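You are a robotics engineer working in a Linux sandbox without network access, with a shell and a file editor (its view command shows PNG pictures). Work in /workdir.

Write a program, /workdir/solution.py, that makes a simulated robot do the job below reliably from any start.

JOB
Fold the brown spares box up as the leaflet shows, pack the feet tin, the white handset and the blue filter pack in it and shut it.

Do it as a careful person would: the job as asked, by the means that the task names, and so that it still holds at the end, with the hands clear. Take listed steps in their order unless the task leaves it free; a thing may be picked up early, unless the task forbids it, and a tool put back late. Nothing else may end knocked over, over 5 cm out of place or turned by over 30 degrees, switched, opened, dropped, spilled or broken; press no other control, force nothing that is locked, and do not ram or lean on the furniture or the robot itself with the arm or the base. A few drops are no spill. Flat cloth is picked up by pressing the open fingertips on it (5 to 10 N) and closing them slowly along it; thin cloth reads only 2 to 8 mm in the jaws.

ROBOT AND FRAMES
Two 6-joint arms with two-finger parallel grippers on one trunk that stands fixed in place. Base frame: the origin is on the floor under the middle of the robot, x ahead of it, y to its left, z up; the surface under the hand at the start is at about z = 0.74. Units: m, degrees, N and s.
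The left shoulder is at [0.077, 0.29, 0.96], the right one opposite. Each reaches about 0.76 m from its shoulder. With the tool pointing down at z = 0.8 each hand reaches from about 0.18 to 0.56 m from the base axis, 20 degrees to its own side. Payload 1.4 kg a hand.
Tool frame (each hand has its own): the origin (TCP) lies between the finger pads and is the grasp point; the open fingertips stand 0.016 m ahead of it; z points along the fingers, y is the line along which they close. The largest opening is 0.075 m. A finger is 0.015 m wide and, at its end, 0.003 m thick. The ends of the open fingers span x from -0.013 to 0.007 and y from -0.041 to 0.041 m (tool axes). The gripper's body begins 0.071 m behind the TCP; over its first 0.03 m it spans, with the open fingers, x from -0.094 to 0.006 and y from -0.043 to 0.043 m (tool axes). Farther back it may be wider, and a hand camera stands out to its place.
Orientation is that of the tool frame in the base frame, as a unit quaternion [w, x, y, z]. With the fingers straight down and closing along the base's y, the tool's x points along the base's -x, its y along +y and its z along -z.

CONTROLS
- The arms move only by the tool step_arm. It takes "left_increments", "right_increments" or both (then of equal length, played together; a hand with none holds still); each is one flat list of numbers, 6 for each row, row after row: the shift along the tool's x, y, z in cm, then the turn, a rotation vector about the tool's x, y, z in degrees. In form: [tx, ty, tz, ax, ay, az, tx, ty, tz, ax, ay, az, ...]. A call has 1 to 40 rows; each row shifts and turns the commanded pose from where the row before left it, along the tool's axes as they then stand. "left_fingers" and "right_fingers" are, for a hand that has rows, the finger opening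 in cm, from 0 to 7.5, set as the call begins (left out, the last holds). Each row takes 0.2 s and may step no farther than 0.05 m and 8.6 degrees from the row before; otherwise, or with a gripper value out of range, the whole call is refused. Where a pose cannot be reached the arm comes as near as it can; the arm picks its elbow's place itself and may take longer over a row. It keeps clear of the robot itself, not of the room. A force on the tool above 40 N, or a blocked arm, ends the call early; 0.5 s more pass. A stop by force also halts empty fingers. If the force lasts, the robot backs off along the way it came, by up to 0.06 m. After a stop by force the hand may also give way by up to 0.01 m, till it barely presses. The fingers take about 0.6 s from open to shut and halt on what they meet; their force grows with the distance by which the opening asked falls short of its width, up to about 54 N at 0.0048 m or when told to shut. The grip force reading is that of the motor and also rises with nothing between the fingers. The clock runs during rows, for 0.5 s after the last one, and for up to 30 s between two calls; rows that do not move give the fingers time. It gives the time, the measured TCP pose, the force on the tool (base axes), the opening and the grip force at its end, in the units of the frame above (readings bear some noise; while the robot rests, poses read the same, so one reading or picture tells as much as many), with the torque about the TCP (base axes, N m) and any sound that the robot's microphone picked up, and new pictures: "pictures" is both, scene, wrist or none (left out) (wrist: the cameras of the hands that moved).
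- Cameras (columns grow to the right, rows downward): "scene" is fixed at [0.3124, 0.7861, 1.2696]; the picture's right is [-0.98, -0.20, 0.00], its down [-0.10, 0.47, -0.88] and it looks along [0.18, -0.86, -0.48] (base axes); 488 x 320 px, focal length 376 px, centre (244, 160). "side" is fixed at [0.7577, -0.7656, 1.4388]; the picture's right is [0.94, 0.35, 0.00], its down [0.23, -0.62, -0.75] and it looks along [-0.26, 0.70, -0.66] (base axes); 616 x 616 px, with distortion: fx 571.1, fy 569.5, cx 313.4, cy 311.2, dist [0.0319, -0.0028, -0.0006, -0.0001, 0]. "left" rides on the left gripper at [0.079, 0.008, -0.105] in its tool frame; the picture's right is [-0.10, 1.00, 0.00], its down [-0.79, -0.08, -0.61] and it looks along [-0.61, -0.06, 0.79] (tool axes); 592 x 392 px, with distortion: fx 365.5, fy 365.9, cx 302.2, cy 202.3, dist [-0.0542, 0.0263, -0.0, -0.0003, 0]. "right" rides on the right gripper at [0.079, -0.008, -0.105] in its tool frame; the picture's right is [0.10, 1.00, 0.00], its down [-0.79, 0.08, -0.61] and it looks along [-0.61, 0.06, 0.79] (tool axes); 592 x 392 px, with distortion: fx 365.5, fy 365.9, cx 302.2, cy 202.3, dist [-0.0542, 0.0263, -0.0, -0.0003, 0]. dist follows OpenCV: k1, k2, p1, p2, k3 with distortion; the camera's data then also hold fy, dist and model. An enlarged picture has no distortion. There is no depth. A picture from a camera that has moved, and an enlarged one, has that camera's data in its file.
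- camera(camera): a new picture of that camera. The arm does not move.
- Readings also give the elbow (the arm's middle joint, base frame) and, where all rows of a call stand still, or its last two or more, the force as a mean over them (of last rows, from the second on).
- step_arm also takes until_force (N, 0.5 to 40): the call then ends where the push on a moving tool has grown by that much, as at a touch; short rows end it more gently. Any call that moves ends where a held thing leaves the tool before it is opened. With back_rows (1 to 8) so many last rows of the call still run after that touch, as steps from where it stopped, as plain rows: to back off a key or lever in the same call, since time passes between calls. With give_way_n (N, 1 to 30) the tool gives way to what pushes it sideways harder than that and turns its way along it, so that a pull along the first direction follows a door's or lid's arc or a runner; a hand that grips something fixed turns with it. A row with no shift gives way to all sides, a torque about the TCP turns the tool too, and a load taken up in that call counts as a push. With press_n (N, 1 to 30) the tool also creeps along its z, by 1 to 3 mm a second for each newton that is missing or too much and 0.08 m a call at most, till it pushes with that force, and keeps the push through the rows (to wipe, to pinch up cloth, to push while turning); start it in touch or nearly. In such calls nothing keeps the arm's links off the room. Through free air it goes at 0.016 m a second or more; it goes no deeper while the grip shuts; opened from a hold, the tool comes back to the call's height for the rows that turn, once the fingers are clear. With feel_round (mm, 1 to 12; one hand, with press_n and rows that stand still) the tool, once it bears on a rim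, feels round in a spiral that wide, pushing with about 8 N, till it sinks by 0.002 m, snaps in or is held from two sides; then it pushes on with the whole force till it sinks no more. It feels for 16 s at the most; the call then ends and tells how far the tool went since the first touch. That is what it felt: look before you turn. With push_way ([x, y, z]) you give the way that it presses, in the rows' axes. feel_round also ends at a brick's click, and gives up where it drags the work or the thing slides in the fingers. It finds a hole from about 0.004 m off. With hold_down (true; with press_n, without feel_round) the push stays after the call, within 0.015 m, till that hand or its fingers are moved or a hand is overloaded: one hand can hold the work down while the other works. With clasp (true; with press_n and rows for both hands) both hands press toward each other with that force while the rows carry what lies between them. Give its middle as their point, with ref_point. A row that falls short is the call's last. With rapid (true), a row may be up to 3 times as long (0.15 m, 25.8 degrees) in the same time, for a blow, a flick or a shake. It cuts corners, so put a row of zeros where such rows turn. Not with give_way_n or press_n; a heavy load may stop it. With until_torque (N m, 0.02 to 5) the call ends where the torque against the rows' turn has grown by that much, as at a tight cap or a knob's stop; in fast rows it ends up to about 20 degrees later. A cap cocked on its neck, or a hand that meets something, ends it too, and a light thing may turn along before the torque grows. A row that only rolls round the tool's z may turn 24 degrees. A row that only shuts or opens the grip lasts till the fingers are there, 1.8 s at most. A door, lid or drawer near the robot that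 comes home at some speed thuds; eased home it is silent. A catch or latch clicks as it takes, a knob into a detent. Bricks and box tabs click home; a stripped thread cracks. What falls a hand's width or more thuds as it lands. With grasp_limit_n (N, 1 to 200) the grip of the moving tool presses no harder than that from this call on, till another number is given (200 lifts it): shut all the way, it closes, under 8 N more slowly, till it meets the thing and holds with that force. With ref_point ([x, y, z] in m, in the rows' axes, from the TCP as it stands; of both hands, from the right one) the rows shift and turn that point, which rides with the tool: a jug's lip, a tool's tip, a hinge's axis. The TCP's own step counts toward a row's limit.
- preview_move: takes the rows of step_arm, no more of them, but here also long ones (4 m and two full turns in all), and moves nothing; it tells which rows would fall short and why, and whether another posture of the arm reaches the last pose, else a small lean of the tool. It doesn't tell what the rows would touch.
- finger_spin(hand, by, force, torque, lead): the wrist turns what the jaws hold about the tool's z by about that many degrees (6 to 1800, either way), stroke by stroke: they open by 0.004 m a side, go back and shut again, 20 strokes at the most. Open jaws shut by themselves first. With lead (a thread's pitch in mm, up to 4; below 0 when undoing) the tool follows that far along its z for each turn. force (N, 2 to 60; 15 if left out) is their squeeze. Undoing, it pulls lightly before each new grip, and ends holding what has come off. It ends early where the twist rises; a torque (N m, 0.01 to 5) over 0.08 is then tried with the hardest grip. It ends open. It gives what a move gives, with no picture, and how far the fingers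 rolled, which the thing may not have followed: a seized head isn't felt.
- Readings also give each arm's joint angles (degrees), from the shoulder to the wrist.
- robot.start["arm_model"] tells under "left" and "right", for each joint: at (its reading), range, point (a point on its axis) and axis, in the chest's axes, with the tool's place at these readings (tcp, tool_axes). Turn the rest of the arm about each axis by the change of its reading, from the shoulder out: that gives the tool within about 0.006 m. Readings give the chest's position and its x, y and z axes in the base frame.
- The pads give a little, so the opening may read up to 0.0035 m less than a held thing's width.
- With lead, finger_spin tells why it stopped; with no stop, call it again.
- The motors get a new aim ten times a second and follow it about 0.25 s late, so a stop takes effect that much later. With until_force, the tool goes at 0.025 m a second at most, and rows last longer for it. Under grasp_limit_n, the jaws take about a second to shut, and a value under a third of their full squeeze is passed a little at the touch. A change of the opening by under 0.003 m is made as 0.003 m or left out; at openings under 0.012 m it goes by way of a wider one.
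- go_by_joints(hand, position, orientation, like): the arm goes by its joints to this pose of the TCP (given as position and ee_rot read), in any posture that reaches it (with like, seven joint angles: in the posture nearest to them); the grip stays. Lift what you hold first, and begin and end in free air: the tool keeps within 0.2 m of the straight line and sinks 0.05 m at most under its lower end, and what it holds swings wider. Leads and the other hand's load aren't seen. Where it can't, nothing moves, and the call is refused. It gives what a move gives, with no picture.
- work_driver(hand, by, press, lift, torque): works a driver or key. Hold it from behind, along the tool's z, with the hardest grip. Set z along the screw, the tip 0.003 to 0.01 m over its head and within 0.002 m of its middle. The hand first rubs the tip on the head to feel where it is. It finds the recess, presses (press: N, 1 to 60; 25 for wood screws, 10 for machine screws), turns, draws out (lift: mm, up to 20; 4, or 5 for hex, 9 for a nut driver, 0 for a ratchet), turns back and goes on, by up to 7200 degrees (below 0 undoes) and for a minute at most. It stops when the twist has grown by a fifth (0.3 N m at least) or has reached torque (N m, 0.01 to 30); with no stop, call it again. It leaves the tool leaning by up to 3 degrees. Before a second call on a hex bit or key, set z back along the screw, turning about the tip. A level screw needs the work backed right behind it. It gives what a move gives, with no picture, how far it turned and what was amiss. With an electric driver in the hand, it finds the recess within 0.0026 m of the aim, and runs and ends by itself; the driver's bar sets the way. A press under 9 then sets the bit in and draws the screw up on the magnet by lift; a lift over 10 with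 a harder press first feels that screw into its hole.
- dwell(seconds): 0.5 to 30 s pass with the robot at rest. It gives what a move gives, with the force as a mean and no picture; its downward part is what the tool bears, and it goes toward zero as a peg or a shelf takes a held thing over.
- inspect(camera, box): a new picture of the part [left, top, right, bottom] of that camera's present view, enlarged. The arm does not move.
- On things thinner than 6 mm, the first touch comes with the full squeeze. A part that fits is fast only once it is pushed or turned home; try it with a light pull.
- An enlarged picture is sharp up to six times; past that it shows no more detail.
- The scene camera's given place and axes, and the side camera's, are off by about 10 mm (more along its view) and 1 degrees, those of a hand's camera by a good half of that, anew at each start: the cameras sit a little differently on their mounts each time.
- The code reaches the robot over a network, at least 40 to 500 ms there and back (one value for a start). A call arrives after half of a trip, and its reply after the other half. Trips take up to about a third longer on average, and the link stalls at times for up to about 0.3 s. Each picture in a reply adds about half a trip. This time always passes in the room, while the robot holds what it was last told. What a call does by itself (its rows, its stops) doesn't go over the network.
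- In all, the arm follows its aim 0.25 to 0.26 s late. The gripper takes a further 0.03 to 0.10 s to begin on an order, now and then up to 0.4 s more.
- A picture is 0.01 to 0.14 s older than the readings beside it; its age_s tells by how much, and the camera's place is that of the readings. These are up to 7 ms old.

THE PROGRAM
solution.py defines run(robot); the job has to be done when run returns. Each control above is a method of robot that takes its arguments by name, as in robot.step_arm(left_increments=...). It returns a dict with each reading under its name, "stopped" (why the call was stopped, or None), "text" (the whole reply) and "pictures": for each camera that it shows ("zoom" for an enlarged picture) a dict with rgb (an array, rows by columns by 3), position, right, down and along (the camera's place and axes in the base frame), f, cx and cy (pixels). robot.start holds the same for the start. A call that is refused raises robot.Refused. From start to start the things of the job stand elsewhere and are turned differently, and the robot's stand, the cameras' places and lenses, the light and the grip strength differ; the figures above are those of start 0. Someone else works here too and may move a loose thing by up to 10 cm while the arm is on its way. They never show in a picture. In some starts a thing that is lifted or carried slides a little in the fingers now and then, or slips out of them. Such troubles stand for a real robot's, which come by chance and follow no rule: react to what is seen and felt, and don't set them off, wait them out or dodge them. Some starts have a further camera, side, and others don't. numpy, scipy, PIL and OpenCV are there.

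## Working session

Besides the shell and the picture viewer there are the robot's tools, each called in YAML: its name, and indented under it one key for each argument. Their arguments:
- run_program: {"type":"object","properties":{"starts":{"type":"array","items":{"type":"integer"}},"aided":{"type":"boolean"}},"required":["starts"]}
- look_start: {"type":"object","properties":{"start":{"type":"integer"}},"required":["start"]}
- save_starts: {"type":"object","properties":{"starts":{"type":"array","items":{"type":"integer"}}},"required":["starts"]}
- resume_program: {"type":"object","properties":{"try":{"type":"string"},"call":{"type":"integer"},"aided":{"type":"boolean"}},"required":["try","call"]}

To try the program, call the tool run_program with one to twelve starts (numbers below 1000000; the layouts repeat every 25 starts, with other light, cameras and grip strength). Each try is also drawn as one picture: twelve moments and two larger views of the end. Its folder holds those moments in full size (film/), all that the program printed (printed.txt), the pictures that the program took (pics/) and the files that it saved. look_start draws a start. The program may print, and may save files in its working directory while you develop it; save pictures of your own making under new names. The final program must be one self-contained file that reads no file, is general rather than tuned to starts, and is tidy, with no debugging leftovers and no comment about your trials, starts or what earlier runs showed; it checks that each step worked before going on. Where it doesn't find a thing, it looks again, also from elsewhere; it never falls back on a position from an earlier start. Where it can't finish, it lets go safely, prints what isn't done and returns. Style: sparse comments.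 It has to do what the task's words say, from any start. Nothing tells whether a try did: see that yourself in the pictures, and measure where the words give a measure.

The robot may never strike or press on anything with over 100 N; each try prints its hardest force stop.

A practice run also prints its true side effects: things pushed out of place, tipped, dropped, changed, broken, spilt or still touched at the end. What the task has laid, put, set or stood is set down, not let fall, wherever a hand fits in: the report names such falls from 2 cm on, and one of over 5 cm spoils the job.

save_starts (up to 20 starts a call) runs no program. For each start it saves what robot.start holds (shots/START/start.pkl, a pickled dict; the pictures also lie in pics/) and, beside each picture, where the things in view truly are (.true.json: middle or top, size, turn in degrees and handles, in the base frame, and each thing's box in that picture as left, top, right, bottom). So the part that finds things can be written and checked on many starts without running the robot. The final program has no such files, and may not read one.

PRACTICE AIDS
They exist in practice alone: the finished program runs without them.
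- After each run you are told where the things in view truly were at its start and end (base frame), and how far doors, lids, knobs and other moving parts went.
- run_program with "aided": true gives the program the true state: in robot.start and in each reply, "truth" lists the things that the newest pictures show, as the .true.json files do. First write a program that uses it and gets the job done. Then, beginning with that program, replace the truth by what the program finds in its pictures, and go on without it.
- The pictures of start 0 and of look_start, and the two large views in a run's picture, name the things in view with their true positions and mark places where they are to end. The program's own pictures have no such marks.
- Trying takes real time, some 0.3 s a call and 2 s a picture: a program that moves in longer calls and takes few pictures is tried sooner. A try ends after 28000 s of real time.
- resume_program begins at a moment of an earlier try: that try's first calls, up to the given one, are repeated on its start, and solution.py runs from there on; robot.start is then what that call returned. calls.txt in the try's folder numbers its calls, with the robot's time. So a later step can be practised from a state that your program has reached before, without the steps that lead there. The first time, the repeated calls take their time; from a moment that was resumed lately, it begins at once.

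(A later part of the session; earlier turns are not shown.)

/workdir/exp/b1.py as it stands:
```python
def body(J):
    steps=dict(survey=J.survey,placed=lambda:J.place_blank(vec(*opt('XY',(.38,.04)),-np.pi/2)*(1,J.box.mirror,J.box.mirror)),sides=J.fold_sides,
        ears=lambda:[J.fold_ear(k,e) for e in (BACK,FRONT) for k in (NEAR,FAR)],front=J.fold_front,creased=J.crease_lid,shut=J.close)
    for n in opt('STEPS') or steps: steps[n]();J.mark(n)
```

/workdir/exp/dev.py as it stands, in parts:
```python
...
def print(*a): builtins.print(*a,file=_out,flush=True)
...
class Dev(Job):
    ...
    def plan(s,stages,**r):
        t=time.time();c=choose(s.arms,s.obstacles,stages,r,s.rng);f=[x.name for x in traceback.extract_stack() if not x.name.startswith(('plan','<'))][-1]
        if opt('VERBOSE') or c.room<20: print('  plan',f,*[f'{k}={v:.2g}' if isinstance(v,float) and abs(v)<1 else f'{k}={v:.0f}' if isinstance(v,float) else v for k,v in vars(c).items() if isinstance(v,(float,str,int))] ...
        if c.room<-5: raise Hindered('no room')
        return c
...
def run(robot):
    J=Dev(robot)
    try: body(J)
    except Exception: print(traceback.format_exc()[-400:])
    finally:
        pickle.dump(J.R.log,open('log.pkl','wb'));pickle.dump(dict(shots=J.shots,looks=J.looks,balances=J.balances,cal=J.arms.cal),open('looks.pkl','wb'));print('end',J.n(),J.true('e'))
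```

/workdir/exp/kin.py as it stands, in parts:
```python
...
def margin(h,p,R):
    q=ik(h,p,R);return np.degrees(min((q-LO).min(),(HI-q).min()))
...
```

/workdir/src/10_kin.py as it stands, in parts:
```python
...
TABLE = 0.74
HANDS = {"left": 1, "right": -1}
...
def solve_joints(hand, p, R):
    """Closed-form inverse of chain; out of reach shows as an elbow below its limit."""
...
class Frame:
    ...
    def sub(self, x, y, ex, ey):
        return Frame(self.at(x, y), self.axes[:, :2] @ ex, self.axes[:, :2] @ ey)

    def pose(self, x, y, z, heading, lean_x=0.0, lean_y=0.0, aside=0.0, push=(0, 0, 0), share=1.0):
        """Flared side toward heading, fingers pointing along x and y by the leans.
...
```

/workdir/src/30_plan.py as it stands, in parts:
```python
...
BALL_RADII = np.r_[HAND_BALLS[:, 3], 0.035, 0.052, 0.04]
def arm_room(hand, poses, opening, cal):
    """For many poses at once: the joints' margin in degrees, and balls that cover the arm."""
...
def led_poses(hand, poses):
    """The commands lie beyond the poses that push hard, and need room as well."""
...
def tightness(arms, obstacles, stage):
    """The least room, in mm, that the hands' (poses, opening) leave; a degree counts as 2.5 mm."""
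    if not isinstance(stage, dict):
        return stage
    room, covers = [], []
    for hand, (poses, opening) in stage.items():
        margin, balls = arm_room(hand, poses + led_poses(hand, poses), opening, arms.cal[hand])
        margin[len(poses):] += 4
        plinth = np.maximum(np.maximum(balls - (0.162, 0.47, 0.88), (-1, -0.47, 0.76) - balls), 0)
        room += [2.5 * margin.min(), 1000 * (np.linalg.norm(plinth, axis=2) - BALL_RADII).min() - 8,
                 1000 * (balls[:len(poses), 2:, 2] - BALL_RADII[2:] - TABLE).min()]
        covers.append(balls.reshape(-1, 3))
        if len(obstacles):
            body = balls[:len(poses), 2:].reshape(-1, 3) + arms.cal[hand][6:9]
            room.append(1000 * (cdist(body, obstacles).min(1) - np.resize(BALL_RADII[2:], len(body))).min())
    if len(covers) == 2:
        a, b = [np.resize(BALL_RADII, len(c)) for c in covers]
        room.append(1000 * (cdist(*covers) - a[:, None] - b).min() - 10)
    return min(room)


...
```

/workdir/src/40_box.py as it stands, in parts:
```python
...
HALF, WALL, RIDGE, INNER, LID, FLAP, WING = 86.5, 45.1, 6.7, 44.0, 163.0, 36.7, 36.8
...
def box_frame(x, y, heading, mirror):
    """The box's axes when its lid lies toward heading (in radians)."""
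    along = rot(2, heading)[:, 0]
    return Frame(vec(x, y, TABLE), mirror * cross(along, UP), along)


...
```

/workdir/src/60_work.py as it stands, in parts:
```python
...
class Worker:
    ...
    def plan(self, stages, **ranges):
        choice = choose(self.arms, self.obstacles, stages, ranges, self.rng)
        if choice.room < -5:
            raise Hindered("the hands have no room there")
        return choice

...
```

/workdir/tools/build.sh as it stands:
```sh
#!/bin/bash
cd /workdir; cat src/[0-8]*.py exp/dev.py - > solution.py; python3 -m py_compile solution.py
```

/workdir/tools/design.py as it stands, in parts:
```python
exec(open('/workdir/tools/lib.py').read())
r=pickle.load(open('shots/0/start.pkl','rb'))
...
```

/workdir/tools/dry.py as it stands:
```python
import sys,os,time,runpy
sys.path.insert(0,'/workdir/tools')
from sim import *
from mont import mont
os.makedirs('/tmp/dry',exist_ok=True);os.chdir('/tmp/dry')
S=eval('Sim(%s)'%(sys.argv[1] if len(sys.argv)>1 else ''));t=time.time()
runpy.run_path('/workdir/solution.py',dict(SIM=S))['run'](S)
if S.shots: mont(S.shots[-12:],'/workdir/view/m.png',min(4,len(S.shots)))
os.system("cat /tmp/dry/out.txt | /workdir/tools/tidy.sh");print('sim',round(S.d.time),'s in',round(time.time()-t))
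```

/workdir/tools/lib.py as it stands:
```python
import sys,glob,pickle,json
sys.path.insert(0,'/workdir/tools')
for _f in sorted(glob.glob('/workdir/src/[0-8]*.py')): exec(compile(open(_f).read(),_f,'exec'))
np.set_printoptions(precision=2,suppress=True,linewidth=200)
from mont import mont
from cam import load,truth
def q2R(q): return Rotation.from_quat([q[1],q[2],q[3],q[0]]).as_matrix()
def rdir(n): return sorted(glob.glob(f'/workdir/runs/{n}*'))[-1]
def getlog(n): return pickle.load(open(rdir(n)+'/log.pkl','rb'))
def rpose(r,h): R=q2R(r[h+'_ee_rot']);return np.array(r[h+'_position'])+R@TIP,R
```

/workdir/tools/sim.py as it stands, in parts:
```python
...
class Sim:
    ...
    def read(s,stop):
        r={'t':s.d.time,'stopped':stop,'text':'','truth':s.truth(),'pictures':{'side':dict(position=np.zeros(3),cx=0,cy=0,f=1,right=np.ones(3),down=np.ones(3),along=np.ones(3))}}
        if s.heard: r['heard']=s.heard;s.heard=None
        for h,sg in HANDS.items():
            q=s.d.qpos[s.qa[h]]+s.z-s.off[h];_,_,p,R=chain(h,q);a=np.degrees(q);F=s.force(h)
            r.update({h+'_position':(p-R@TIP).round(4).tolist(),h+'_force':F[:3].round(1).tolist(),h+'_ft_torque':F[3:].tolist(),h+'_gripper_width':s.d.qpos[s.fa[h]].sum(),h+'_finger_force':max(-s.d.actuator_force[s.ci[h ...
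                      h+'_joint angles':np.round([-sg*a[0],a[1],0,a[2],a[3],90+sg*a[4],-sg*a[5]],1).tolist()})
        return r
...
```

```bash
cd /workdir && cat tools/sim.py; cat tools/sweep.py tools/tidy.sh tools/cam.py tools/mont.py
```

```text
"""My own rough stand-in for the robot and the box, for cheap dry runs."""
import mujoco,numpy as np,cv2
from scipy.spatial import ConvexHull
from scipy.spatial.transform import Rotation
K={};exec(open('/workdir/src/10_kin.py').read(),K)
chain,solve_joints,TIP,LINKS,FLANGE=K['chain'],K['solve_joints'],K['TIP'],K['LINKS'],K['FLANGE']
HANDS={'left':1,'right':-1}
f=lambda v:' '.join('%.6g'%x for x in np.ravel(v))
rect=lambda a,b,c,d:[(a,c),(b,c),(b,d),(a,d)]
def panels():
    P=[('base',None,(0,0),None,0,[rect(-86.5,86.5,-79,86.5),rect(-86.5,86.5,-86.5,-84),rect(-29.3,29.3,-84,-79),rect(66,86.5,-84,-79),rect(-86.5,-66,-84,-79)])]
    for k,n in((1,'right'),(-1,'left')):
        m=lambda L:[[(k*x,y) for x,y in L]]
        P+=[(n+' side','base',(k*86.5,0),(0,-k,0),.169,m(rect(86.5,131.6,-83.2,83.2))),
            (n+' front ear',n+' side',(k*110,-83.2),(-1,0,0),.04,m([(89.9,-83.2),(129.7,-83.2),(129.7,-124),(119.6,-143.5),(89.9,-143.5)])),
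            (n+' back ear',n+' side',(k*110,83.2),(1,0,0),.04,m([(89.9,83.2),(129.7,83.2),(129.7,115.7),(119.7,134.8),(89.9,134.8)])),
            (n+' lid wing','lid',(k*82.1,213),(0,-k,0),.15,m([(82.1,137.8),(96.3,143),(107,157),(118.7,178),(118.7,273.7),(82.1,287.8)]))]
    P+=[('front wall','base',(0,-86.5),(-1,0,0),.173,[rect(-88,88,-131.6,-86.5)]),('wall top','front wall',(0,-131.6),(-1,0,0),.168,[rect(-84,84,-138.3,-131.6)]),
        ('inner wall','wall top',(0,-138.3),(-1,0,0),.167,[[(-83.5,-138.3),(83.5,-138.3),(80.8,-181.2),(-80.8,-181.2)],rect(31.5,63.5,-184.0,-181.2),rect(-63.5,-31.5,-184.0,-181.2)]),
        ('back wall','base',(0,86.5),(1,0,0),.173,[rect(-86.5,86.5,86.5,131.7)]),('lid','back wall',(0,131.7),(1,0,0),.165,[rect(-82.1,82.1,131.7,294.6)]),
        ('lid flap','lid',(0,294.6),(1,0,0),.153,[[(-76.8,294.6),(76.8,294.6),(65.4,331.4),(-65.4,331.4)]])]
    return P
class Refused(Exception): pass
class Sim:
    Refused=Refused
    def __init__(s,box=(.451,-.047,-158),items=None,seed=0,mu=(.5,.5,1.2),err=0,edge=.27,pre={},latch=False,ref=.008,imp='.95 .99 .001',opt='cone="elliptic" impratio="10"'):
        s.rng=rng=np.random.default_rng(seed);s.P=P=panels();assets=[];s.pad={}
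        def mesh(V): assets.append(f'<mesh name="m{len(assets)}" vertex="{f(V)}"/>');return f'type="mesh" mesh="m{len(assets)-1}"'
        def body(p,o):
            n,_,h,ax,_,polys=p;h=np.array(h)/1000
            x=f'<body name="{n}" pos="{f(np.r_[h-o,0])}"><joint name="{n}" axis="{f(ax)}" range="-2 3.13" armature="{2e-4*p[4]}" damping="{.012*p[4]}" frictionloss="{.07*p[4]}" solreffriction=".004 1" solimpfriction=".9999 .9999 .001"/>' if ax else f'<body name="base" pos="{box[0]} {box[1]} .7415" euler="0 0 {np.radians(box[2])}"><freejoint/>'
            for q in polys:
                q=np.array(q)/1000-h;lo,hi=q.min(0),q.max(0)
                g=f'type="box" pos="{f(np.r_[(lo+hi)/2,0])}" size="{f(np.r_[(hi-lo)/2,.0015])}"' if len({*np.round(q[:,0],5)})==2 and len({*np.round(q[:,1],5)})==2 else mesh([[*v,z] for v in q for z in(-.0015,.0015)])
                x+=f'<geom {g} density="200" friction="{mu[0]}" rgba=".75 .58 .38 1"/>'
            return x+''.join(body(c,h) for c in P if c[1]==n)+'</body>'
        X=body(P[0],np.zeros(2));act=eq=''
        s.items=items or {'feet tin':(.399,.304,0),'white handset':(.643,.059,117),'blue filter pack':(.663,-.431,-158)}
        s.size={'feet tin':(.055,.055,.024),'white handset':(.038,.115,.017),'blue filter pack':(.045,.07,.02)}
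        for (n,(x,y,a)),c in zip(s.items.items(),('.5 .5 .5','1 1 1','.1 .2 .7')):
            z=np.array(s.size[n])/2;X+=f'<body name="{n}" pos="{x} {y} {.74+z[2]}" euler="0 0 {np.radians(a)}"><freejoint/><geom type="{"cylinder" if "tin" in n else "box"}" size="{f(z[1:] if "tin" in n else z)}" mass=".05" friction=".5" rgba="{c} 1"/></body>'
        for h,sg in HANDS.items():
            pos=K['arm_base'](h)
            for j in range(6):
                X+=f'<body name="{h}{j}" pos="{f(pos)}" gravcomp="1"><joint name="{h}{j}" axis="{f(np.eye(3)[K["JOINT_AXES"][j]])}" armature="{.032 if j<3 else .004}" damping="{(6,6,5,1.2,.6,.6)[j]}" frictionloss="{(.46,2,1.24,.42,.18,.19)[j]*(1+.12*err*rng.normal())}" solreffriction=".004 1" solimpfriction=".999 .9999 .001"/><inertial pos="{f(LINKS[j]/2)}" mass="{(.3,1.2,.85,.4,.4,.6)[j]}" diaginertia=".002 .002 .002"/>'
                pos=LINKS[j];act+=f'<position joint="{h}{j}" kp="{(75,75,75,20,11,11)[j]}"/>'
            X+=f'<body name="{h}tool" pos="{f(pos)}" xyaxes="{f(FLANGE.T[:2])}" gravcomp="1" childclass="hand"><geom type="box" pos="-.045 0 -.09" size=".05 .043 .014"/><geom type="box" pos="-.045 0 -.15" size=".029 .029 .05"/><geom type="box" pos=".087 0 -.133" size=".014 .014 .014"/>'
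            for k in(1,-1):
                X+=f'<body name="{h}f{k}" gravcomp="1"><joint name="{h}f{k}" type="slide" axis="0 {k} 0" range="0 .0375" armature=".3" damping="30"/>'
                S=[(0,-6,2),(27,-33,6.5),(70,-92,23)]
                for a,b in zip(S,S[1:]): X+=f'<geom {mesh(np.array([(x,k*y,-z) for z,x0,t in(a,b) for x,y in((6,0),(6,t),(x0,0),(x0,min(t,5)))])/1000)}/>'
                X+='</body>';act+=f'<position joint="{h}f{k}" kp="22500" forcerange="-54 54"/>'
            X+='</body>'*7;eq+=f'<joint joint1="{h}f1" joint2="{h}f-1" solref=".004 1" solimp=".99 .999 .001"/>'
        s.m=m=mujoco.MjModel.from_xml_string(f'''<mujoco><compiler angle="radian"/><option timestep=".002" integrator="implicitfast" {opt}><flag multiccd="enable"/></option>
        <default><geom solref="{ref} 1" solimp="{imp}"/><default class="hand"><geom contype="2" conaffinity="1" mass=".01" friction="{mu[2]}" rgba=".25 .25 .25 1"/></default></default><asset>{"".join(assets)}</asset>
        <worldbody><geom type="plane" pos="0 0 .74" size="1 1 1" friction="{mu[1]}"/>{X}</worldbody><equality>{eq}</equality><actuator>{act}</actuator></mujoco>''')
        s.d=d=mujoco.MjData(m);J=lambda n:m.joint(n)
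        s.qa={h:np.array([J(f'{h}{j}').qposadr[0] for j in range(6)]) for h in HANDS};s.fa={h:[J(f'{h}f{k}').qposadr[0] for k in(1,-1)] for h in HANDS};s.ci={'left':0,'right':8}
        s.hq=np.array([J(p[0]).qposadr[0] for p in P[1:]]);s.hj=np.array([J(p[0]).id for p in P[1:]]);s.My=.8*np.array([p[4] for p in P[1:]]);s.peak=np.full(14,.21)
        s.z=np.array([0,0,np.pi/2,0,0,0]);s.cmd={};s.w={h:.075 for h in HANDS};s.wn=dict(s.w);s.aim={};s.queue={h:[] for h in HANDS}
        s.off={h:err*np.radians(rng.normal(size=6)*[.1,.1,.1,.2,.2,.5]) for h in HANDS}
        for h,sg in HANDS.items():
            s.cmd[h]=(np.array([.33,.15*sg,.951]),np.diag([-1.,1,-1]));q=s.ik(h);d.qpos[s.qa[h]]=q-s.z;d.qpos[s.fa[h]]=.0375;s.aim[h]=q;d.ctrl[s.ci[h]:s.ci[h]+6]=q-s.z
        for i,p in enumerate(P[1:]):
            for n,v in pre.items():
                if p[0].endswith(n): s.peak[i]=np.radians(v);m.qpos_spring[s.hq[i]]=.57*(s.peak[i]-.21);d.qpos[s.hq[i]]=.6*(s.peak[i]-.21)
        s.latched=False;s.heard=None;s.hi={p[0]:i for i,p in enumerate(P[1:])};s.wi=[s.hi[n] for n in('front wall','wall top','inner wall')]
        if latch:
            for n,i in s.hi.items():
                if n.endswith(('side','front ear','front wall','top','inner wall')): d.qpos[s.hq[i]]=np.pi/2
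        s.shots=[];s.calls=0;s.watch=None;s.run(.2);s.start=s.read(None)
    def ik(s,h,pose=None): p,R=pose or s.cmd[h];return solve_joints(h,p+R@TIP,R)+s.off[h]
    def force(s,h):
        q=s.d.qpos[s.qa[h]]+s.z;P,A,p,R=chain(h,q);a=s.m.joint(h+'0').dofadr[0];t=s.d.qfrc_constraint[a:a+6].copy();d=s.d
        for j in range(6): t[j]-=.75*d.efc_force[(d.efc_type==1)&(d.efc_id==a+j)].sum()
        return np.linalg.solve(np.c_[np.cross(A,p-P),A],t)
    def run(s,T):
        m,d=s.m,s.d
        for i in range(round(T/.02)):
            for h in HANDS:
                c=s.ci[h]
                if s.queue[h]: s.aim[h]=s.queue[h].pop(0)
                d.ctrl[c:c+6]=s.aim[h]-s.z;s.wn[h]+=np.clip(s.w[h]-s.wn[h],-.0025 if m.actuator_forcerange[c+6,0]<-53 else -.0012,.0025);d.ctrl[c+6:c+8]=s.wn[h]/2
            q=d.qpos[s.hq];s.peak=np.maximum(s.peak,abs(q));span=.21+.43*(s.peak-.21)
            m.qpos_spring[s.hq]=np.clip(m.qpos_spring[s.hq],q-span,q+span);m.jnt_stiffness[s.hj]=s.My/span
            a=np.degrees(q[s.wi])
            if not s.latched and a[1]>78 and abs(a.sum()-270)<4 and abs(a[0]-90)<5: s.latched=True;s.heard='click, click'
            if s.latched: m.qpos_spring[s.hq[s.wi]]=np.pi/2;m.jnt_stiffness[s.hj[s.wi]]=3
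            mujoco.mj_step(m,d,10)
        if s.watch: s.watch(s)
    def poses(s,h,rows):
        p,R=s.cmd[h];out=[]
        for r in np.reshape(rows,(-1,6)):
            if np.linalg.norm(r[:3])>5 or np.linalg.norm(r[3:])>8.6: raise Refused('row too long')
            p,R=p+R@r[:3]/100,R@K['exp_rot'](np.radians(r[3:]));out.append((p,R))
        return out
    def preview_move(s,**k):
        for h in HANDS:
            for pose in s.poses(h,k.get(h+'_increments',[])):
                q=s.ik(h,pose)
                if (q<K['JOINT_LOW']-.02).any() or (q>K['JOINT_HIGH']+.02).any(): return {'text':f'{h} hand would fall short {np.degrees(q)}','stopped':None}
        return {'text':'every row is in reach','stopped':None}
    def step_arm(s,pictures=None,grasp_limit_n=None,**k):
        W={h:s.poses(h,k[h+'_increments']) for h in HANDS if h+'_increments' in k};stop=None
        for h in W:
            q=s.ik(h);s.queue[h]=[q]*8
            for pose in W[h]: q1=s.ik(h,pose);s.queue[h]+=list(np.linspace(q,q1,11)[1:]);q=q1
            s.cmd[h]=pose;s.m.dof_frictionloss[s.m.joint(h+'1').dofadr[0]]=75*K['friction_band'](h,q)[1]
            if h+'_fingers' in k:
                if not 0<=k[h+'_fingers']<=7.5: raise Refused('fingers')
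                s.w[h]=k[h+'_fingers']/100 or -.005;s.wn[h]=np.clip(s.wn[h],s.d.qpos[s.fa[h]].sum()-.005,1)
            if grasp_limit_n: s.m.actuator_forcerange[s.ci[h]+6:s.ci[h]+8,0]=-min(54,grasp_limit_n)
        for i in range(2*len(W[h])+5):
            s.run(.1)
            if any(np.linalg.norm(s.force(h)[:3])>40 for h in W):
                stop='force limit'
                for h in HANDS:
                    q=s.d.qpos[s.qa[h]]+s.z;s.queue[h]=[q];_,_,p,R=chain(h,q-s.off[h]);s.cmd[h]=(p-R@TIP,R)
                s.run(.5);break
        r=s.read(stop);s.run(.1);return r
    def go_by_joints(s,hand,position,orientation,like=None):
        q=s.ik(hand);s.cmd[hand]=(np.array(position),Rotation.from_quat(np.roll(orientation,-1)).as_matrix());s.queue[hand]=list(np.linspace(q,s.ik(hand),40));s.run(1.2);return s.read(None)
    def dwell(s,seconds): s.run(seconds);return s.read(None)
    def inspect(s,**k): s.snap();return {'pictures':{},'truth':s.truth()}
    camera=inspect
    def truth(s):
        T=[]
        for n,b in[('brown spares box','base')]+[(n,n) for n in s.items]:
            B=s.d.body(b);R=B.xmat.reshape(3,3);T.append(dict(name=n,centre=B.xpos.round(3).tolist(),yaw=round(np.degrees(np.arctan2(R[1,0],R[0,0]))),tilt=round(np.degrees(np.arccos(min(R[2,2],1)))),size=s.size.get(n)))
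        return T+[dict(name='brown spares box '+p[0],now=np.degrees(s.d.qpos[a]),pivot=s.d.body(p[0]).xpos.round(3).tolist()) for p,a in zip(s.P[1:],s.hq)]
    def read(s,stop):
        r={'t':s.d.time,'stopped':stop,'text':'','truth':s.truth(),'pictures':{'side':dict(position=np.zeros(3),cx=0,cy=0,f=1,right=np.ones(3),down=np.ones(3),along=np.ones(3))}}
        if s.heard: r['heard']=s.heard;s.heard=None
        for h,sg in HANDS.items():
            q=s.d.qpos[s.qa[h]]+s.z-s.off[h];_,_,p,R=chain(h,q);a=np.degrees(q);F=s.force(h)
            r.update({h+'_position':(p-R@TIP).round(4).tolist(),h+'_force':F[:3].round(1).tolist(),h+'_ft_torque':F[3:].tolist(),h+'_gripper_width':s.d.qpos[s.fa[h]].sum(),h+'_finger_force':max(-s.d.actuator_force[s.ci[h]+6],0),
                      h+'_joint angles':np.round([-sg*a[0],a[1],0,a[2],a[3],90+sg*a[4],-sg*a[5]],1).tolist()})
        return r
    def contacts(s,least=.3):
        out={};F=np.zeros(6)
        for i,c in enumerate(s.d.contact):
            mujoco.mj_contactForce(s.m,s.d,i,F);n=tuple(s.m.body(s.m.geom_bodyid[g]).name for g in c.geom);out[n]=out.get(n,0)+F[0]
        return {'|'.join(n):round(float(v),1) for n,v in out.items() if v>least and n[0]!='world'}
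    def snap(s,eye=(.5,-.35,.4),at=(0,0,.02),fl=800,size=(400,300)):
        m,d=s.m,s.d;B=d.body('base');Rb=B.xmat.reshape(3,3);at=B.xpos+Rb@at;eye=at+Rb@eye;z=K['unit'](at-eye);x=K['unit'](np.cross(z,(0,0,1)));C=np.array([x,np.cross(z,x),z])
        im=np.full((size[1],size[0],3),215,np.uint8);zb=np.full(im.shape[:2],9.);U=np.stack([*np.meshgrid((np.arange(size[0])-size[0]/2)/fl,(np.arange(size[1])-size[1]/2)/fl),np.ones(zb.shape)],-1)
        for g in range(1,m.ngeom):
            if m.geom_type[g]==7: a=m.mesh_vertadr[m.geom_dataid[g]];V=m.mesh_vert[a:a+m.mesh_vertnum[m.geom_dataid[g]]]
            elif m.geom_type[g]==6: V=(np.array(list(np.ndindex(2,2,2)))*2-1)*m.geom_size[g]
            else: V=np.array([(np.cos(t),np.sin(t),k) for t in np.arange(16)*np.pi/8 for k in(1,-1)])*m.geom_size[g][[0,0,1]]
            V=(d.geom_xpos[g]+V@d.geom_xmat[g].reshape(3,3).T-eye)@C.T
            if V[:,2].min()<.03: continue
            H=ConvexHull(V)
            for t,e in zip(H.simplices,H.equations):
                if e[3]<=0: continue
                k=cv2.fillConvexPoly(np.zeros(zb.shape,np.uint8),np.round(16*(V[t,:2]/V[t,2:]*fl+np.array(size)/2)).astype(np.int32),1,shift=4).nonzero()
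                Z=np.clip(-e[3]/(U[k]@e[:3]+1e-12),V[t,2].min(),V[t,2].max());ok=Z<zb[k];k=(k[0][ok],k[1][ok]);zb[k]=Z[ok];im[k]=255*m.geom_rgba[g,:3]*(.65+.35*(e[:3]@C)@(.3,.5,.8))
        s.shots.append(im);return im
"""sweep.py 'expr giving list of (simkwargs, globals)': dry-runs solution.py for each, prints the last lines."""
import sys,os,runpy,itertools,multiprocessing as mp
sys.path.insert(0,'/workdir/tools')
from sim import *
def one(a):
    i,(k,g)=a;d=f'/tmp/dry{i}';os.makedirs(d,exist_ok=True);os.chdir(d);S=Sim(**k)
    runpy.run_path('/workdir/solution.py',dict(SIM=S,**g))['run'](S)
    return ' | '.join(l.strip() for l in open('out.txt') if l.startswith('>') or 'Error' in l or 'Failed' in l)
L=eval(sys.argv[1])
with mp.Pool(2) as p:
    for i,r in enumerate(p.imap(one,enumerate(L))): print(i,L[i][1].get('TAG',''),r[:200],flush=True)
#!/bin/bash
sed -E 's/array//g; s/np.float64//g; s/ +/ /g; s/\. / /g; s/\. ?\]/]/g; s/\[ /[/g; s/ \]/]/g' | cut -c1-${1:-200}
import numpy as np, cv2, json, glob
def proj(c,P):
    P=np.asarray(P,float)-c['position']
    z=P@np.asarray(c['along']);x=P@np.asarray(c['right'])/z;y=P@np.asarray(c['down'])/z
    if 'dist' in c:
        k1,k2,p1,p2,k3=c['dist'];r2=np.minimum(x*x+y*y,3);g=1+k1*r2+k2*r2**2+k3*r2**3
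        x,y=x*g+2*p1*x*y+p2*(r2+2*x*x),y*g+p1*(r2+2*y*y)+2*p2*x*y
    uv=np.stack([c['f']*x+c['cx'],c.get('fy',c['f'])*y+c['cy']],-1)
    uv[z<0.01]=-1e4
    return uv
def ortho(c,O,ex,ey,w,h,res):
    u,v=np.meshgrid(np.arange(w),np.arange(h))
    P=np.asarray(O)+u[...,None]*res*np.asarray(ex)+v[...,None]*res*np.asarray(ey)
    uv=(proj(c,P)-0.5).astype(np.float32)
    return cv2.remap(c['rgb'],uv[...,0],uv[...,1],cv2.INTER_LINEAR)
def load(f):
    c=json.load(open(f[:-4]+'.json'));c={k:(np.array(v) if isinstance(v,list) else v) for k,v in c.items()}
    c['rgb']=cv2.imread(f)[...,::-1].copy();return c
def truth(s):
    T={}
    for f in glob.glob(f'/workdir/shots/{s}/pics/*.true.json'):
        for t in json.load(open(f))['things']: T[t['name']]=t
    return T
import sys
from PIL import Image, ImageDraw
def mont(files,out,cols,scale=1.0,labels=None):
    ims=[Image.open(f).convert('RGB') if isinstance(f,str) else Image.fromarray(f) for f in files]
    w=int(max(i.width for i in ims)*scale);h=int(max(i.height for i in ims)*scale)
    rows=(len(ims)+cols-1)//cols
    M=Image.new('RGB',(w*cols,h*rows))
    for k,i in enumerate(ims):
        i=i.resize((int(i.width*scale),int(i.height*scale)),Image.LANCZOS)
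        d=ImageDraw.Draw(i); t=labels[k] if labels else (files[k][-30:] if isinstance(files[k],str) else str(k))
        d.rectangle([0,0,6*len(t)+4,12],fill=(0,0,0)); d.text((2,1),t,fill=(255,255,0))
        M.paste(i,((k%cols)*w,(k//cols)*h))
    M.save(out)
if __name__=='__main__':
    mont(sys.argv[4:],sys.argv[1],int(sys.argv[2]),float(sys.argv[3]))
```

View /workdir/start0/pics/000_side.png

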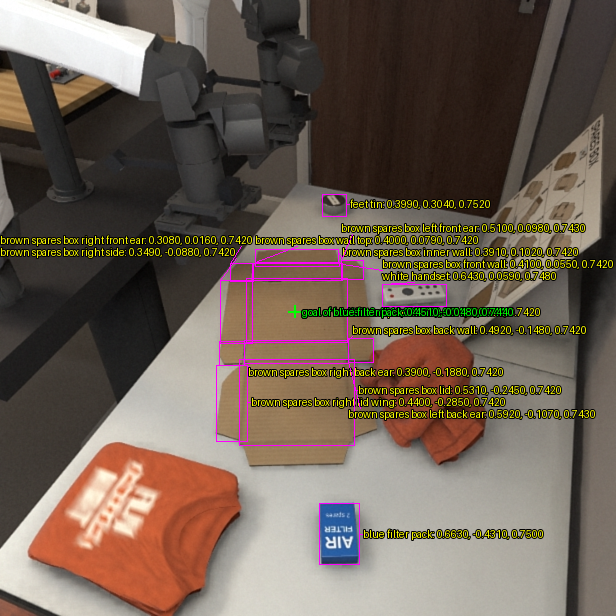

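```bash
cd /workdir && cat old/30_plan.py | sed -n 1,200p | grep -n "def choose" -A40; sed -n 1,200p old/e4.py | grep -n "def crease" -A45
```

```text
59:def choose(arms, make, ranges, enough=25.0):
60-    """Picks values, each from (low, liked, high, cost of straying), that leave the arms room."""
61-    low, liked, high, weight = np.array(ranges, float).T
62-    rng = np.random.default_rng(0)
63-
64-    def worth(x):
65-        stray = (x - liked) / np.maximum(high - liked, liked - low).clip(1e-6)
66-        return min(tightness(arms, make(*x)), enough) - weight @ stray ** 2
67-
68-    tried = [(worth(x), x) for x in [liked, *rng.uniform(low, high, (60, len(low)))]]
69-    for spread in (0.25, 0.18, 0.12, 0.08, 0.05):
70-        tried = sorted(tried, key=lambda t: -t[0])[:5]
71-        for _, x in tried * 8:
72-            x = np.clip(x + spread * (high - low) * rng.normal(size=len(x)) * (rng.random(len(x)) < 0.6),
73-                        low, high)
74-            tried.append((worth(x), x))
75-    best = max(tried, key=lambda t: t[0])[1]
76-    return best, tightness(arms, make(*best))
10:def crease(s,h,mk,key,L,span,rho=33,top=170,goal=70,bmax=48,grip=17,n=5,press=0,geo=None,pit=(-20,0,20,10),fl=(-1,0,1,0)):
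11-    A=s.arms;F=mk();w0=75
12-    def make(y,pitch,flip): return {h:([F.pose(-bb,y,z,np.sign(flip+1e-9)*90,r,pitch,w/2) for bb,z,r,w in ((22,70,0,75),(22,3,-2,75),(22,3,rho,55),(45,3,rho,15))],w0)}
13-    (y,pitch,flip),room=choose(A,make,[span,pit,fl]);H=np.sign(flip+1e-9)*90
14-    print('crease',key,np.r_[y,pitch,H,room])
15-    at=lambda b,r,w,N=0,sh=1:F.pose(*b,H,r,pitch,w/2,(0,0,-N),sh)
16-    def inner():
17-        p,T=A.pose(h);return F.local(p-np.sign(T[:,1]@F.axes[:,0])*T[:,1]*A.opening(h)/2000)
18-    def sh(t): print(len(s.R.log)-1,t,inner(),'w%.0f'%A.opening(h),np.round(np.array(A.reading[h+'_force'])@F.axes),s.R.state())
19-    z=6*abs(sind(pitch))
20-    for k in range(n):
21-        a0=s.ang(key) if not geo else geo()
22-        if a0>goal: break
23-        xe=max(L*cosd(a0),0)+1.5*sind(a0);back=min(69-xe,bmax if a0>10 else 22);r0=2 if a0>50 else -2
24-        if k==0: A.travel({h:at((-back,y,70),-2,w0)},fingers={h:w0})
25-        A.move({h:[at((-back,y,14),r0,w0)]})
26-        A.move({h:[at((-back,y,z+1),r0,w0)]},step=.004)
27-        wr=at((0,0,0),r0,w0,20,1 if a0>50 else .7 if a0>10 else .1)[2];A.bear(h,wr);b=inner();b[2]=z+3
28-        A.bear(h,wr,at(b,r0,xe-b[0]),rest=2,fingers={h:xe-b[0]-8},grasp_limit_n=grip if a0<10 else 12,**P);b[:2]=inner()[:2];sh('shut')
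29-        B=A.opening(h)-xe;W=lambda r:B*cosd(r)+np.sqrt(max(L*L-(L*sind(a0)+B*sind(r)-(B+xe)*sind(r0))**2,0))+1.5*sind(a0)
30-        r1=rho if a0>10 or geo else 26
31-        for rr in ([(r0,r1)] if a0<25 else [(r0,r1*.5),(r1*.5,r1)]):
32-            ok=A.move({h:[at(b,r,W(r)-3,25) for r in np.linspace(*rr,6 if a0<25 else 3)[1:]]},turn=8,fingers={h:W(rr[1])-6},**P);sh('roll')
33-        wf=max(B*sind(top)/sind(top-r1)+4,12)
34-        while ok and a0>=25 and A.opening(h)>wf+3:
35-            w=max(A.opening(h)-9,wf);before=A.opening(h)
36-            ok=A.move({h:[at(b,r1,w,25)]},fingers={h:w},**P);sh('close')
37-            if A.opening(h)>before-3: ok=False
38-        if ok and press and B>42:
39-            A.move({h:[at(b,r1,A.opening(h)+4,25)]},fingers={h:A.opening(h)+4},grasp_limit_n=200)
40-            for r1 in (25,17,10):
41-                A.move({h:[at(b,r1,A.opening(h),press)]},**P);sh('flat')
42-        w=A.opening(h)
43-        for t in ((.35,.7,1) if w<40 else (.5,1)):
44-            A.move({h:[at(b,r1*(1-t),w+(w0-w)*t,20 if t<1 else 8)]},fingers={h:w+(w0-w)*t},turn=8,rest=0)
45-        A.move({h:[at(b,0,w0),at(b+(0,0,12),0,w0)]},**P);sh('free');s.sync();F=mk()
46-        if ok and press and B>42: break
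47-    A.move({h:[raised(A.goal[h],.07)]},**P)
48-def shift(s,to,yaw1,N=7,u=50):
49-    A=s.arms;B=s.box;yaw=np.arctan2(*B.axes[1::-1,0]);d=np.radians(wrap(yaw1-np.degrees(yaw)));spots={'left':(u,-20),'right':(u,215)}
50-    def fr(t):
51-        Rb=rot(2,yaw+d*t);return Frame(B.origin+(vec(*to,.74)-B.origin)*t,Rb[:,0],Rb[:,1])
52-    def at(t,z,N=0,mu=0): return {h:(*fr(t).pose(*p,z,180)[:2],np.r_[N*(mu*unit(fr(t+.1).at(*p)-fr(t).at(*p))-UP),0,0,0]) for h,p in spots.items()}
53-    go=lambda L,**k:A.move({h:[x[h] for x in L] for h in HANDS},**k)
54-    def rep(t):
55-        s.sync();print(t,[(s.box.local(A.pose(h)[0]),vec(*A.reading[h+'_force'])) for h in HANDS],s.R.state())
```

```bash
cd /workdir && (echo "VERBOSE=1"; cat exp/b1.py) | tools/build.sh; python3 tools/dry.py "mu=(.8,.5,1)"
```

```text
== survey 0
 plan slide x=30 y=-32 heading=4 lean=0.7 toward=-26 room=25
 plan slide x=30 y=230 heading=0 lean=0 toward=0 room=39
12 > at=394,16,-81.6 
 plan slide x=30 y=-30 heading=0 lean=0 toward=0 room=68
 plan slide x=30 y=230 heading=0 lean=0 toward=0 room=68
24 > at=382,32,-85.0 
 plan slide x=30 y=-30 heading=0 lean=0 toward=0 room=68
 plan slide x=30 y=230 heading=0 lean=0 toward=0 room=68
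36 > at=381,37,-86.7 
 plan slide x=30 y=-30 heading=0 lean=0 toward=0 room=68
 plan slide x=30 y=230 heading=0 lean=0 toward=0 room=68
48 > at=380,38,-87.2 
== placed 48
 plan pinch left 90 y=-3 pitch=-2 room=-2
70 > at=377,38,-86.7 sN=12 
 plan pinch left 90 y=4 pitch=-2 room=-5
92 > at=376,38,-86.5 sN=24 
 plan pinch left 90 y=-5 pitch=-4 room=-5
raising a side: no room
94 > 
 plan pinch left 90 y=4 pitch=-3 room=-5
raising a side: no room
96 > 
 plan pinch left 90 y=-0.13 pitch=-3 room=-5
raising a side: no room
98 > 
 plan pinch left 90 y=-4 pitch=-4 room=-5
raising a side: no room
100 > 
 plan pinch left 90 y=0 pitch=-3 room=-5
raising a side: no room
102 > 
 plan pinch left 90 y=-1 pitch=-4 room=-5
raising a side: no room
104 > 
self.repeat("raising a side", lambda: self.pinch(side, WALL, (-40, 0, 40, 3), 135),
 ~~~~~~~~~~~^^^^^^^^^^^^^^^^^^^^^^^^^^^^^^^^^^^^^^^^^^^^^^^^^^^^^^^^^^^^^^^^^^^^^^^^
 lambda: angles[side] > 50, [side], tries=8)
 ^^^^^^^^^^^^^^^^^^^^^^^^^^^^^^^^^^^^^^^^^^^
 File "/workdir/solution.py", line 923, in repeat
 raise Failed(what)
<run_path>.Failed: raising a side

end 104 at=376,38,-86.5 sN=24
sim 101 s in 15
```

```bash
cd /workdir && cat > /tmp/t1.py <<'E'
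exec(open('tools/lib.py').read())
F=box_frame(.38,.04,-np.pi/2,1);print(F.axes)
G=F.sub(HALF,0,(1,0),(0,1))
for hand in HANDS:
  for H in (90,-90):
    poses=[G.pose(-back,0,z,H,roll,0,width/2,(0,0,-press)) for back,z,roll,width,press in ((22,70,0,75,0),(22,3,-2,75,20),(22,3,33,55,25),(48,3,33,15,25))]
    allp=poses+led_poses(hand,poses)
    m,b=arm_room(hand,allp,75,np.zeros(19))
    pl=np.maximum(np.maximum(b-(0.162,0.47,0.88),(-1,-0.47,0.76)-b),0)
    print(hand,H,m,(1000*(np.linalg.norm(pl,axis=2)-BALL_RADII)).min(1),(1000*(b[:4,2:,2]-BALL_RADII[2:]-TABLE)).min(1))
    for p in allp: print('   ',np.degrees(solve_joints(hand,*p[:2])))
E
python3 /tmp/t1.py
```

```text
[[-1.  0.  0.]
 [-0. -1.  0.]
 [ 0.  0.  1.]]
left 90 [33.61 30.7  10.94  0.66 29.36 19.43 10.24] [ 34.94  31.92  70.17 112.94   5.39  71.91 120.38] [135.    64.64  34.6   23.7 ]
    [-54.44  30.43 102.06  47.51   0.    35.56]
    [-55.24  38.15 107.87  32.84   1.64  34.78]
    [-42.6   62.17  66.31  77.06 -21.63  52.36]
    [-39.16  73.7   45.68  87.34 -20.12  55.67]
    [-55.24  43.34 110.56  32.24  -4.78  34.61]
    [-42.6   68.75  68.42  68.57 -19.46  55.56]
    [-39.16  80.62  47.77  77.76 -17.34  58.86]
left -90 [-16.6  -17.43  -0.53   2.29 -17.27  -3.72  -0.9 ] [ 34.94  31.92  70.17 112.94  -3.3   63.24 111.33] [135.    64.64  34.6   23.7 ]
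    [ -44.6    17.62  121.28   41.09    0.   -134.6 ]
    [ -45.45   27.42  127.47   23.71    1.43 -135.43]
    [ -32.95   51.54   88.23   68.82  -17.23 -118.53]
    [ -29.86   60.41   73.27   75.71  -15.73 -115.71]
    [ -45.45   32.69  130.87   27.41    1.46 -135.27]
    [ -32.95   57.95   90.7    63.45   -8.17 -121.72]
    [ -29.86   67.16   75.64   68.93   -6.05 -118.9 ]
right 90 [-25.54 -26.32  -8.72  -5.45 -26.16 -11.91  -8.64] [ 34.94  31.92  70.17 112.94  -1.51  64.57 113.62] [135.    64.64  34.6   23.7 ]
    [ 53.54  28.9  104.5   46.6    0.   143.54]
    [ 54.34  36.84 110.32  31.67  -1.62 144.32]
    [ 41.65  60.67  69.4   75.82  21.22 126.72]
    [ 38.23  71.54  50.15  85.34  19.7  123.45]
    [ 54.34  43.03 114.09  35.32  -0.65 144.16]
    [ 41.65  68.25  72.58  71.56  11.35 129.91]
    [ 38.23  79.39  53.23  79.69   8.92 126.64]
right -90 [ 28.48  31.61 -14.17 -35.51  33.13  -6.09  15.84] [ 34.94  31.92  70.17 112.94   6.49  76.53  82.46] [135.    64.64  34.6   23.7 ]
    [ 60.48  44.23  78.68  57.09   0.   -29.52]
    [ 61.2   50.15  84.96  43.93  -1.75 -28.82]
    [ 49.25  88.69  12.12 102.17  24.37 -45.77]
    [ 45.79 110.31 -29.46 123.51  22.98 -49.23]
    [ 61.2   56.27  87.99  42.95   4.51 -28.65]
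    [ 49.25  96.39  14.78  94.09  20.97 -48.96]
    [ 45.79  76.8   54.98  72.16  18.79 -52.42]
```

```bash
cd /workdir && python3 - <<'E'
import re
p='src/30_plan.py';s=open(p).read()
old=s[s.index("        margin[len(poses):] += 4"):s.index("        covers.append")]
new='''        slack = 8 * (np.arange(len(margin)) >= len(poses))
        plinth = np.maximum(np.maximum(balls - (0.162, 0.47, 0.88), (-1, -0.47, 0.76) - balls), 0)
        plinth = 1000 * (np.linalg.norm(plinth, axis=2) - BALL_RADII).min(1) - 8
        room += [(np.minimum(2.5 * margin, plinth) + slack).min(),
                 1000 * (balls[:len(poses), 2:, 2] - BALL_RADII[2:] - TABLE).min()]
'''
s=s.replace(old,new);open(p,'w').write(s)
p='exp/dev.py';s=open(p).read()
s=s.replace("if c.room<-5","if c.room<-10").replace("traceback.format_exc()[-400:]","''.join(l+'\\n' for l in traceback.format_exc().splitlines() if l.startswith('  File') or not l.startswith(' '))[-400:]");open(p,'w').write(s)
p='src/60_work.py';s=open(p).read()
s=s.replace("choice.room < -5","choice.room < -10");open(p,'w').write(s)
E
(echo "VERBOSE=0;XY=(.385,.05)"; cat exp/b1.py) | tools/build.sh; python3 tools/dry.py "box=(.385,.05,180),mu=(.8,.5,1)"
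```

```text
== survey 0
== placed 0
 plan pinch left 90 y=-16 pitch=-0.1 room=9
25 > at=382,50,-89.7 sN=12 
 plan pinch left 90 y=-11 pitch=-1 room=7
47 > at=381,50,-89.3 sN=24 
 plan pinch left 90 y=-8 pitch=-1 room=6
69 > at=380,50,-89.0 sN=33 
 plan pinch left 90 y=-15 pitch=-3 room=6
97 > at=379,51,-89.2 sN=57 
119 > at=379,50,-89.3 sF=8 
141 > at=378,49,-89.5 sF=11 
163 > at=377,49,-89.5 sF=25 
185 > at=377,49,-89.6 sF=32 
213 > at=376,48,-89.6 sF=63 
242 > at=377,49,-89.7 sN=102 eNf=-41 eNb=-47 
271 > at=375,49,-89.3 sF=102 eFf=-48 eFb=-48 
== sides 271
293 > at=375,49,-89.2 sN=97 eNf=-48 eNb=-43 
315 > at=376,49,-89.0 sN=98 eNf=-47 eNb=-41 
337 > at=376,50,-89.0 eNb=-38 
359 > at=376,50,-88.9 eNb=-37 
Traceback (most recent call last):
 File "/workdir/solution.py", line 1382, in run
 File "/workdir/solution.py", line 1390, in body
 File "/workdir/solution.py", line 1389, in <lambda>
 File "/workdir/solution.py", line 1261, in fold_ear
 File "/workdir/solution.py", line 924, in repeat
<run_path>.Failed: turning an ear in

end 359 at=376,50,-88.9 sN=98 eNf=-47 eNb=-37 sF=102 eFf=-48 eFb=-48
sim 348 s in 26
```

```bash
cd /workdir && grep -n "def flat2" -A22 old/e4.py; grep -n "def ear" -A24 old/e3.py old/e4.py | cut -c1-260; cat old/b2.py old/b3.py | cut -c1-300; head -40 runs/042*/out.txt | tools/tidy.sh 160
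```

```text
163:def flat2(s,h,o,F,lean,r=38,N=26):
164-    A=s.arms;H=s.box.pose(0,185,2,180,0,-15)
165-    at=lambda a,N:F.pose(r*cosd(a)+3*sind(a),-20,2+r*sind(a)-3*cosd(a),90,lean,0,push=(-N*sind(min(a+10,168)),0,N*cosd(min(a+10,168))))
166-    A.travel({o:raised(H,.09),h:raised(at(45,0),.05)},fingers={h:0,o:0},grasp_limit_n=200);s.hold(o,H)
167-    A.move({h:[at(a,n) for a,n in ((45,0),(80,1),(100,3),(120,4),(135,5))]},step=.006,**P);s.sh('fl',h,F)
168-    for a,n in ((142,10),(148,17),(154,23),(160,N)):
169-        A.move({h:[at(a,n)]},rest=2,**P);s.sh('press',h,F)
170-    A.move({h:[at(a,0) for a in (145,120,100,70)]+[raised(at(70,0),.05)]},**P);s.release(o);s.sh('free');s.sync()
old/e3.py:81:    def ear(s,k,e,top):
old/e3.py-82-        A=s.arms;h,o=(s.front,s.back)[::-e];F=s.box.sub(k*86.5,e*83.2,(-k,0),(0,e));r=36 if e>0 else 42
old/e3.py-83-        turn=.75 if k>0 else 0
old/e3.py-84-        lean=np.radians(90-s.ang('sR' if k>0 else 'sL'));a0=min(s.ang('bf'[e<0]+'e'+'RL'[k<0]),0)
old/e3.py-85-        def path(H,lx,ly,angles):
old/e3.py-86-            out=[]
old/e3.py-87-            for a in angles:
old/e3.py-88-                t=np.radians(a);f=.9*(a>a0)
old/e3.py-89-                out.append(F.pose(r*np.sin(t)-7*np.cos(t),r*np.cos(t)+7*np.sin(t),22,H-turn*max(a,-10),lx,ly,push=(f*np.cos(t),-f*np.sin(t),0)))
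old/e3.py-90-            return out
old/e3.py-91-        def make(H,lx,ly,u,v,hh,lu,lv):
old/e3.py-92-            return {h:([F.pose(-14-45*np.sin(lean),r,82,H+10*turn,lx,ly)]+path(H,lx,ly,(-25,60,top)),0),o:([s.box.pose(u,-e*v,2,hh,lu,lv)],0)}
old/e3.py-93-        x,room=choose(A,make,[(25,60,75,2) if k>0 else (-210,-180,-160,2),(-25,0,25,5),(-30,-15,15,5),(-20,0,20,1),(10,25,28,3),(60,180,300,0),(-30,0,10,2),(-35,e*10,35,2)])
old/e3.py-94-        print('ear',x,room)
old/e3.py-95-        first=path(*x[:3],[a0-15-np.degrees(lean)])[0];H=make(*x)[o][0][0]
old/e3.py-96-        A.travel({o:raised(H,.09),h:raised(first,.06)},fingers={h:0,o:0});s.hold(o,H)
old/e3.py-97-        A.move({h:[first]},step=.015,**P)
old/e3.py-98-        for an in ((a0,a0/2,0,20,40,60),(80,100,120,135,150,top)):
old/e3.py-99-            A.move({h:path(*x[:3],an)},step=.008,**P);s.sh(an[-1],h,F)
old/e3.py-100-        b=[w[:2] for w in path(*x[:3],(120,90,60))]
old/e3.py-101-        A.move({h:b+[raised(b[-1],.06)]},**P);s.sh('free');s.release(o);s.sync()
old/e3.py-102-    def wall(s):
old/e3.py-103-        A=s.arms;h,o=s.front,s.back;F=s.box.sub(0,-86.5,(0,-1),(-1,0))
old/e3.py-104-        D=lambda a:vec(np.cos(np.radians(a)),np.sin(np.radians(a)))
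old/e3.py-105-        def at(a,f,lean,w,push=0,r=31):
def body(J):
    for k,l in ((1,-15),(-1,10)): flat2(J,'left','right',J.box.sub(k*86.5,0,(k,0),(0,1)),l)
    J.park();J.mark('sides')
    for e in (1,-1):
        for k in (1,-1): J.ear(k,e,150)
    J.park();J.mark('ears');print('EARS',J.R.state(1))
    crease(J,'left',lambda:J.box.sub(0,-135,(0,-1),(-1,0)),'iw',46.7,(-13,-12,-11,3),top=150,goal=21,bmax=20,geo=lambda:J.ang('wt')+J.ang('iw'),pit=(14,15,16,1),fl=(.5,.7,1,0),rho=28)
    J.park();J.mark('iw')
    wall3(J);roll(J);J.release('left');J.release('right');J.park();J.mark('wall');print(J.R.state(1));zoom(J,J.box.at(0,-40,25),70)
def body(J):
    A=J.arms;h='left';F=J.box.sub(0,-86.5,(0,-1),(-1,0))
    def rep(t):
        print(t,F.local(A.pose(h)[0]),'w%.1f'%A.opening(h),A.reading['left_finger_force'],np.array(A.reading[h+'_force'])@F.axes,[J.ang(k) for k in('fw','wt','iw','feR','feL')],[l for l in A.reading['text'].split('\n') if 'click' in l])
    dn=lambda w,z,N:F.pose(1.5,-18,z,90,0,0,-w/2,(0,0,-N),-1)
    A.move({h:[dn(10,6,0)]},fingers={h:0},grasp_limit_n=200,rest=3,**P);rep('hard')
    for w in (4,7,10,13,10,7,10):
        A.move({h:[dn(10,6,0)]},fingers={h:w},rest=3,**P);rep(w)
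    A.move({h:[dn(10,6,0)]},fingers={h:40},rest=3,**P);rep('open')
    A.move({h:[dn(10,70,0)]},**P);rep('up')
    A.move({h:[F.pose(-5,0,60,150)]},fingers={h:0},**P);rep('over')
    A.move({h:[F.pose(-5,0,50,150)]},step=.004,**P);rep('on')
    for N in (8,16,24,30):
        A.bear(h,-N*UP,rest=2,**P);rep(N)
    J.release(h);rep('off');J.release('right');J.park();rep('park');J.mark('wall')
    zoom(J,J.box.at(0,-70,15),45)
10 fl [-24.9 -19.7 30.1] w0 [5.2 -2.1 4.1] box=0.368,0.028,178 sR=135 sL=81 feR=-1 feL=1 beR=-1 beL=1 wR=86 wL=87 fl=94
12 press [-27.1 -20 28] w0 [5.5 -1.4 8.6] sR=139 feR=-5 beR=-5
14 press [-28.5 -20 26] w0 [6.9 0.7 16.9] sR=144 feR=-13 beR=-13
16 press [-30.4 -19.4 23.5] w0 [8.4 0.1 25.6] sR=148 feR=-25 beR=-25
18 press [-31 -20.4 19.1] w0 [6.9 -0.7 28.7] sR=152 feR=-37 beR=-38
22 free sR=89 feR=-21 beR=-21
32 fl [-19.3 -23.1 26.9] w0 [5.4 1.7 2.1] sL=135 feL=0 beL=0
34 press [-20.4 -22.6 27.1] w0 [6.6 -0.8 6.1] sL=138 feL=-4 beL=-4
36 press [-21.8 -21.6 25.6] w0 [6.6 0.3 14.3] sL=142 feL=-10 beL=-10
38 press [-24.2 -22.6 23.1] w0 [6 1.1 20.2] sL=146 feL=-19 beL=-19
40 press [-27.3 -24.6 16.1] w0 [3.6 -1.2 29.6] sL=150 feL=-29 beL=-29
44 free sL=88 feL=-14 beL=-14
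ear [68.9 -3.7 -21.5 23.6 42.7 60 -11.1 20.6] 34.983670316032814
58 60 [28.6 21.3 24.3] w0 [-3.3 1 1.3] sR=87 beR=58
60 150 [21.5 -28.6 21.1] w0 [1.7 -1.4 -0.9] sR=84 beR=147
62 free beR=78
ear [-180 0 -15 0 45 180 0 10] 42.06796713052643
76 60 [28 22.6 19.3] w0 [-3.4 -0.3 -0.7] beL=59
78 150 [20.8 -26.7 25.3] w0 [4.5 4 1.4] sL=75 beL=162
80 free beL=86
ear [75 -2.9 -14.1 3.6 49.4 182.8 -1.1 -15.6] 26.051853725911293
94 60 [33.2 27.4 24.7] w0 [-3.1 2.1 1] sR=89 feR=58
96 150 [24.6 -31.9 20.9] w0 [3.7 -0.8 -0.7] sR=86 feR=150
98 free sR=84 feR=80
ear [-180 0 -15 0 45 180 0 -10] 31.87133871211151
112 60 [32.1 28.2 19.8] w0 [-3.2 0.2 -0.7] sL=88 feL=59
114 150 [23 -25.7 24.4] w0 [3.3 2.2 1.3] sL=77 feL=163
116 free feL=86
EARS box=0.368,0.028,178 sR=84 sL=77 feR=80 feL=86 beR=78 beL=86 wR=86 wL=87 fl=94
crease iw [-12 15 90 48.9]
130 shut [-17.5 -9.9 5.7] w67 [3 -0 22] box=0.369,0.031,178
132 roll [-13.2 -12.9 6.9] w59 [-1 1 26] wt=18 iw=27
138 free [-16.3 -9.5 15.3] w75 [0 0 -2] wt=4 iw=8
146 shut [-17.5 -12.9 5.3] w68 [0 -1 21] box=0.369,0.034,178 feR=79
148 roll [-16.6 -14.8 6.2] w59 [-1 -1 28] wt=21 iw=38
154 free [-16.7 -11.8 16.3] w75 [-1 -0 -2] feR=76 wt=5 iw=14
162 shut [-17.1 -11.3 5.6] w66 [1 -2 20] box=0.369,0.037,178
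164 roll [-14.6 -13.7 7.2] w53 [-1 -0 27] wt=17 iw=52
170 free [-15.8 -11.2 15.8] w75 [0 0 -1] wt=6 iw=22
wall [9.7 40.4 178 0.6 -23.3] 25.347437759254753
```

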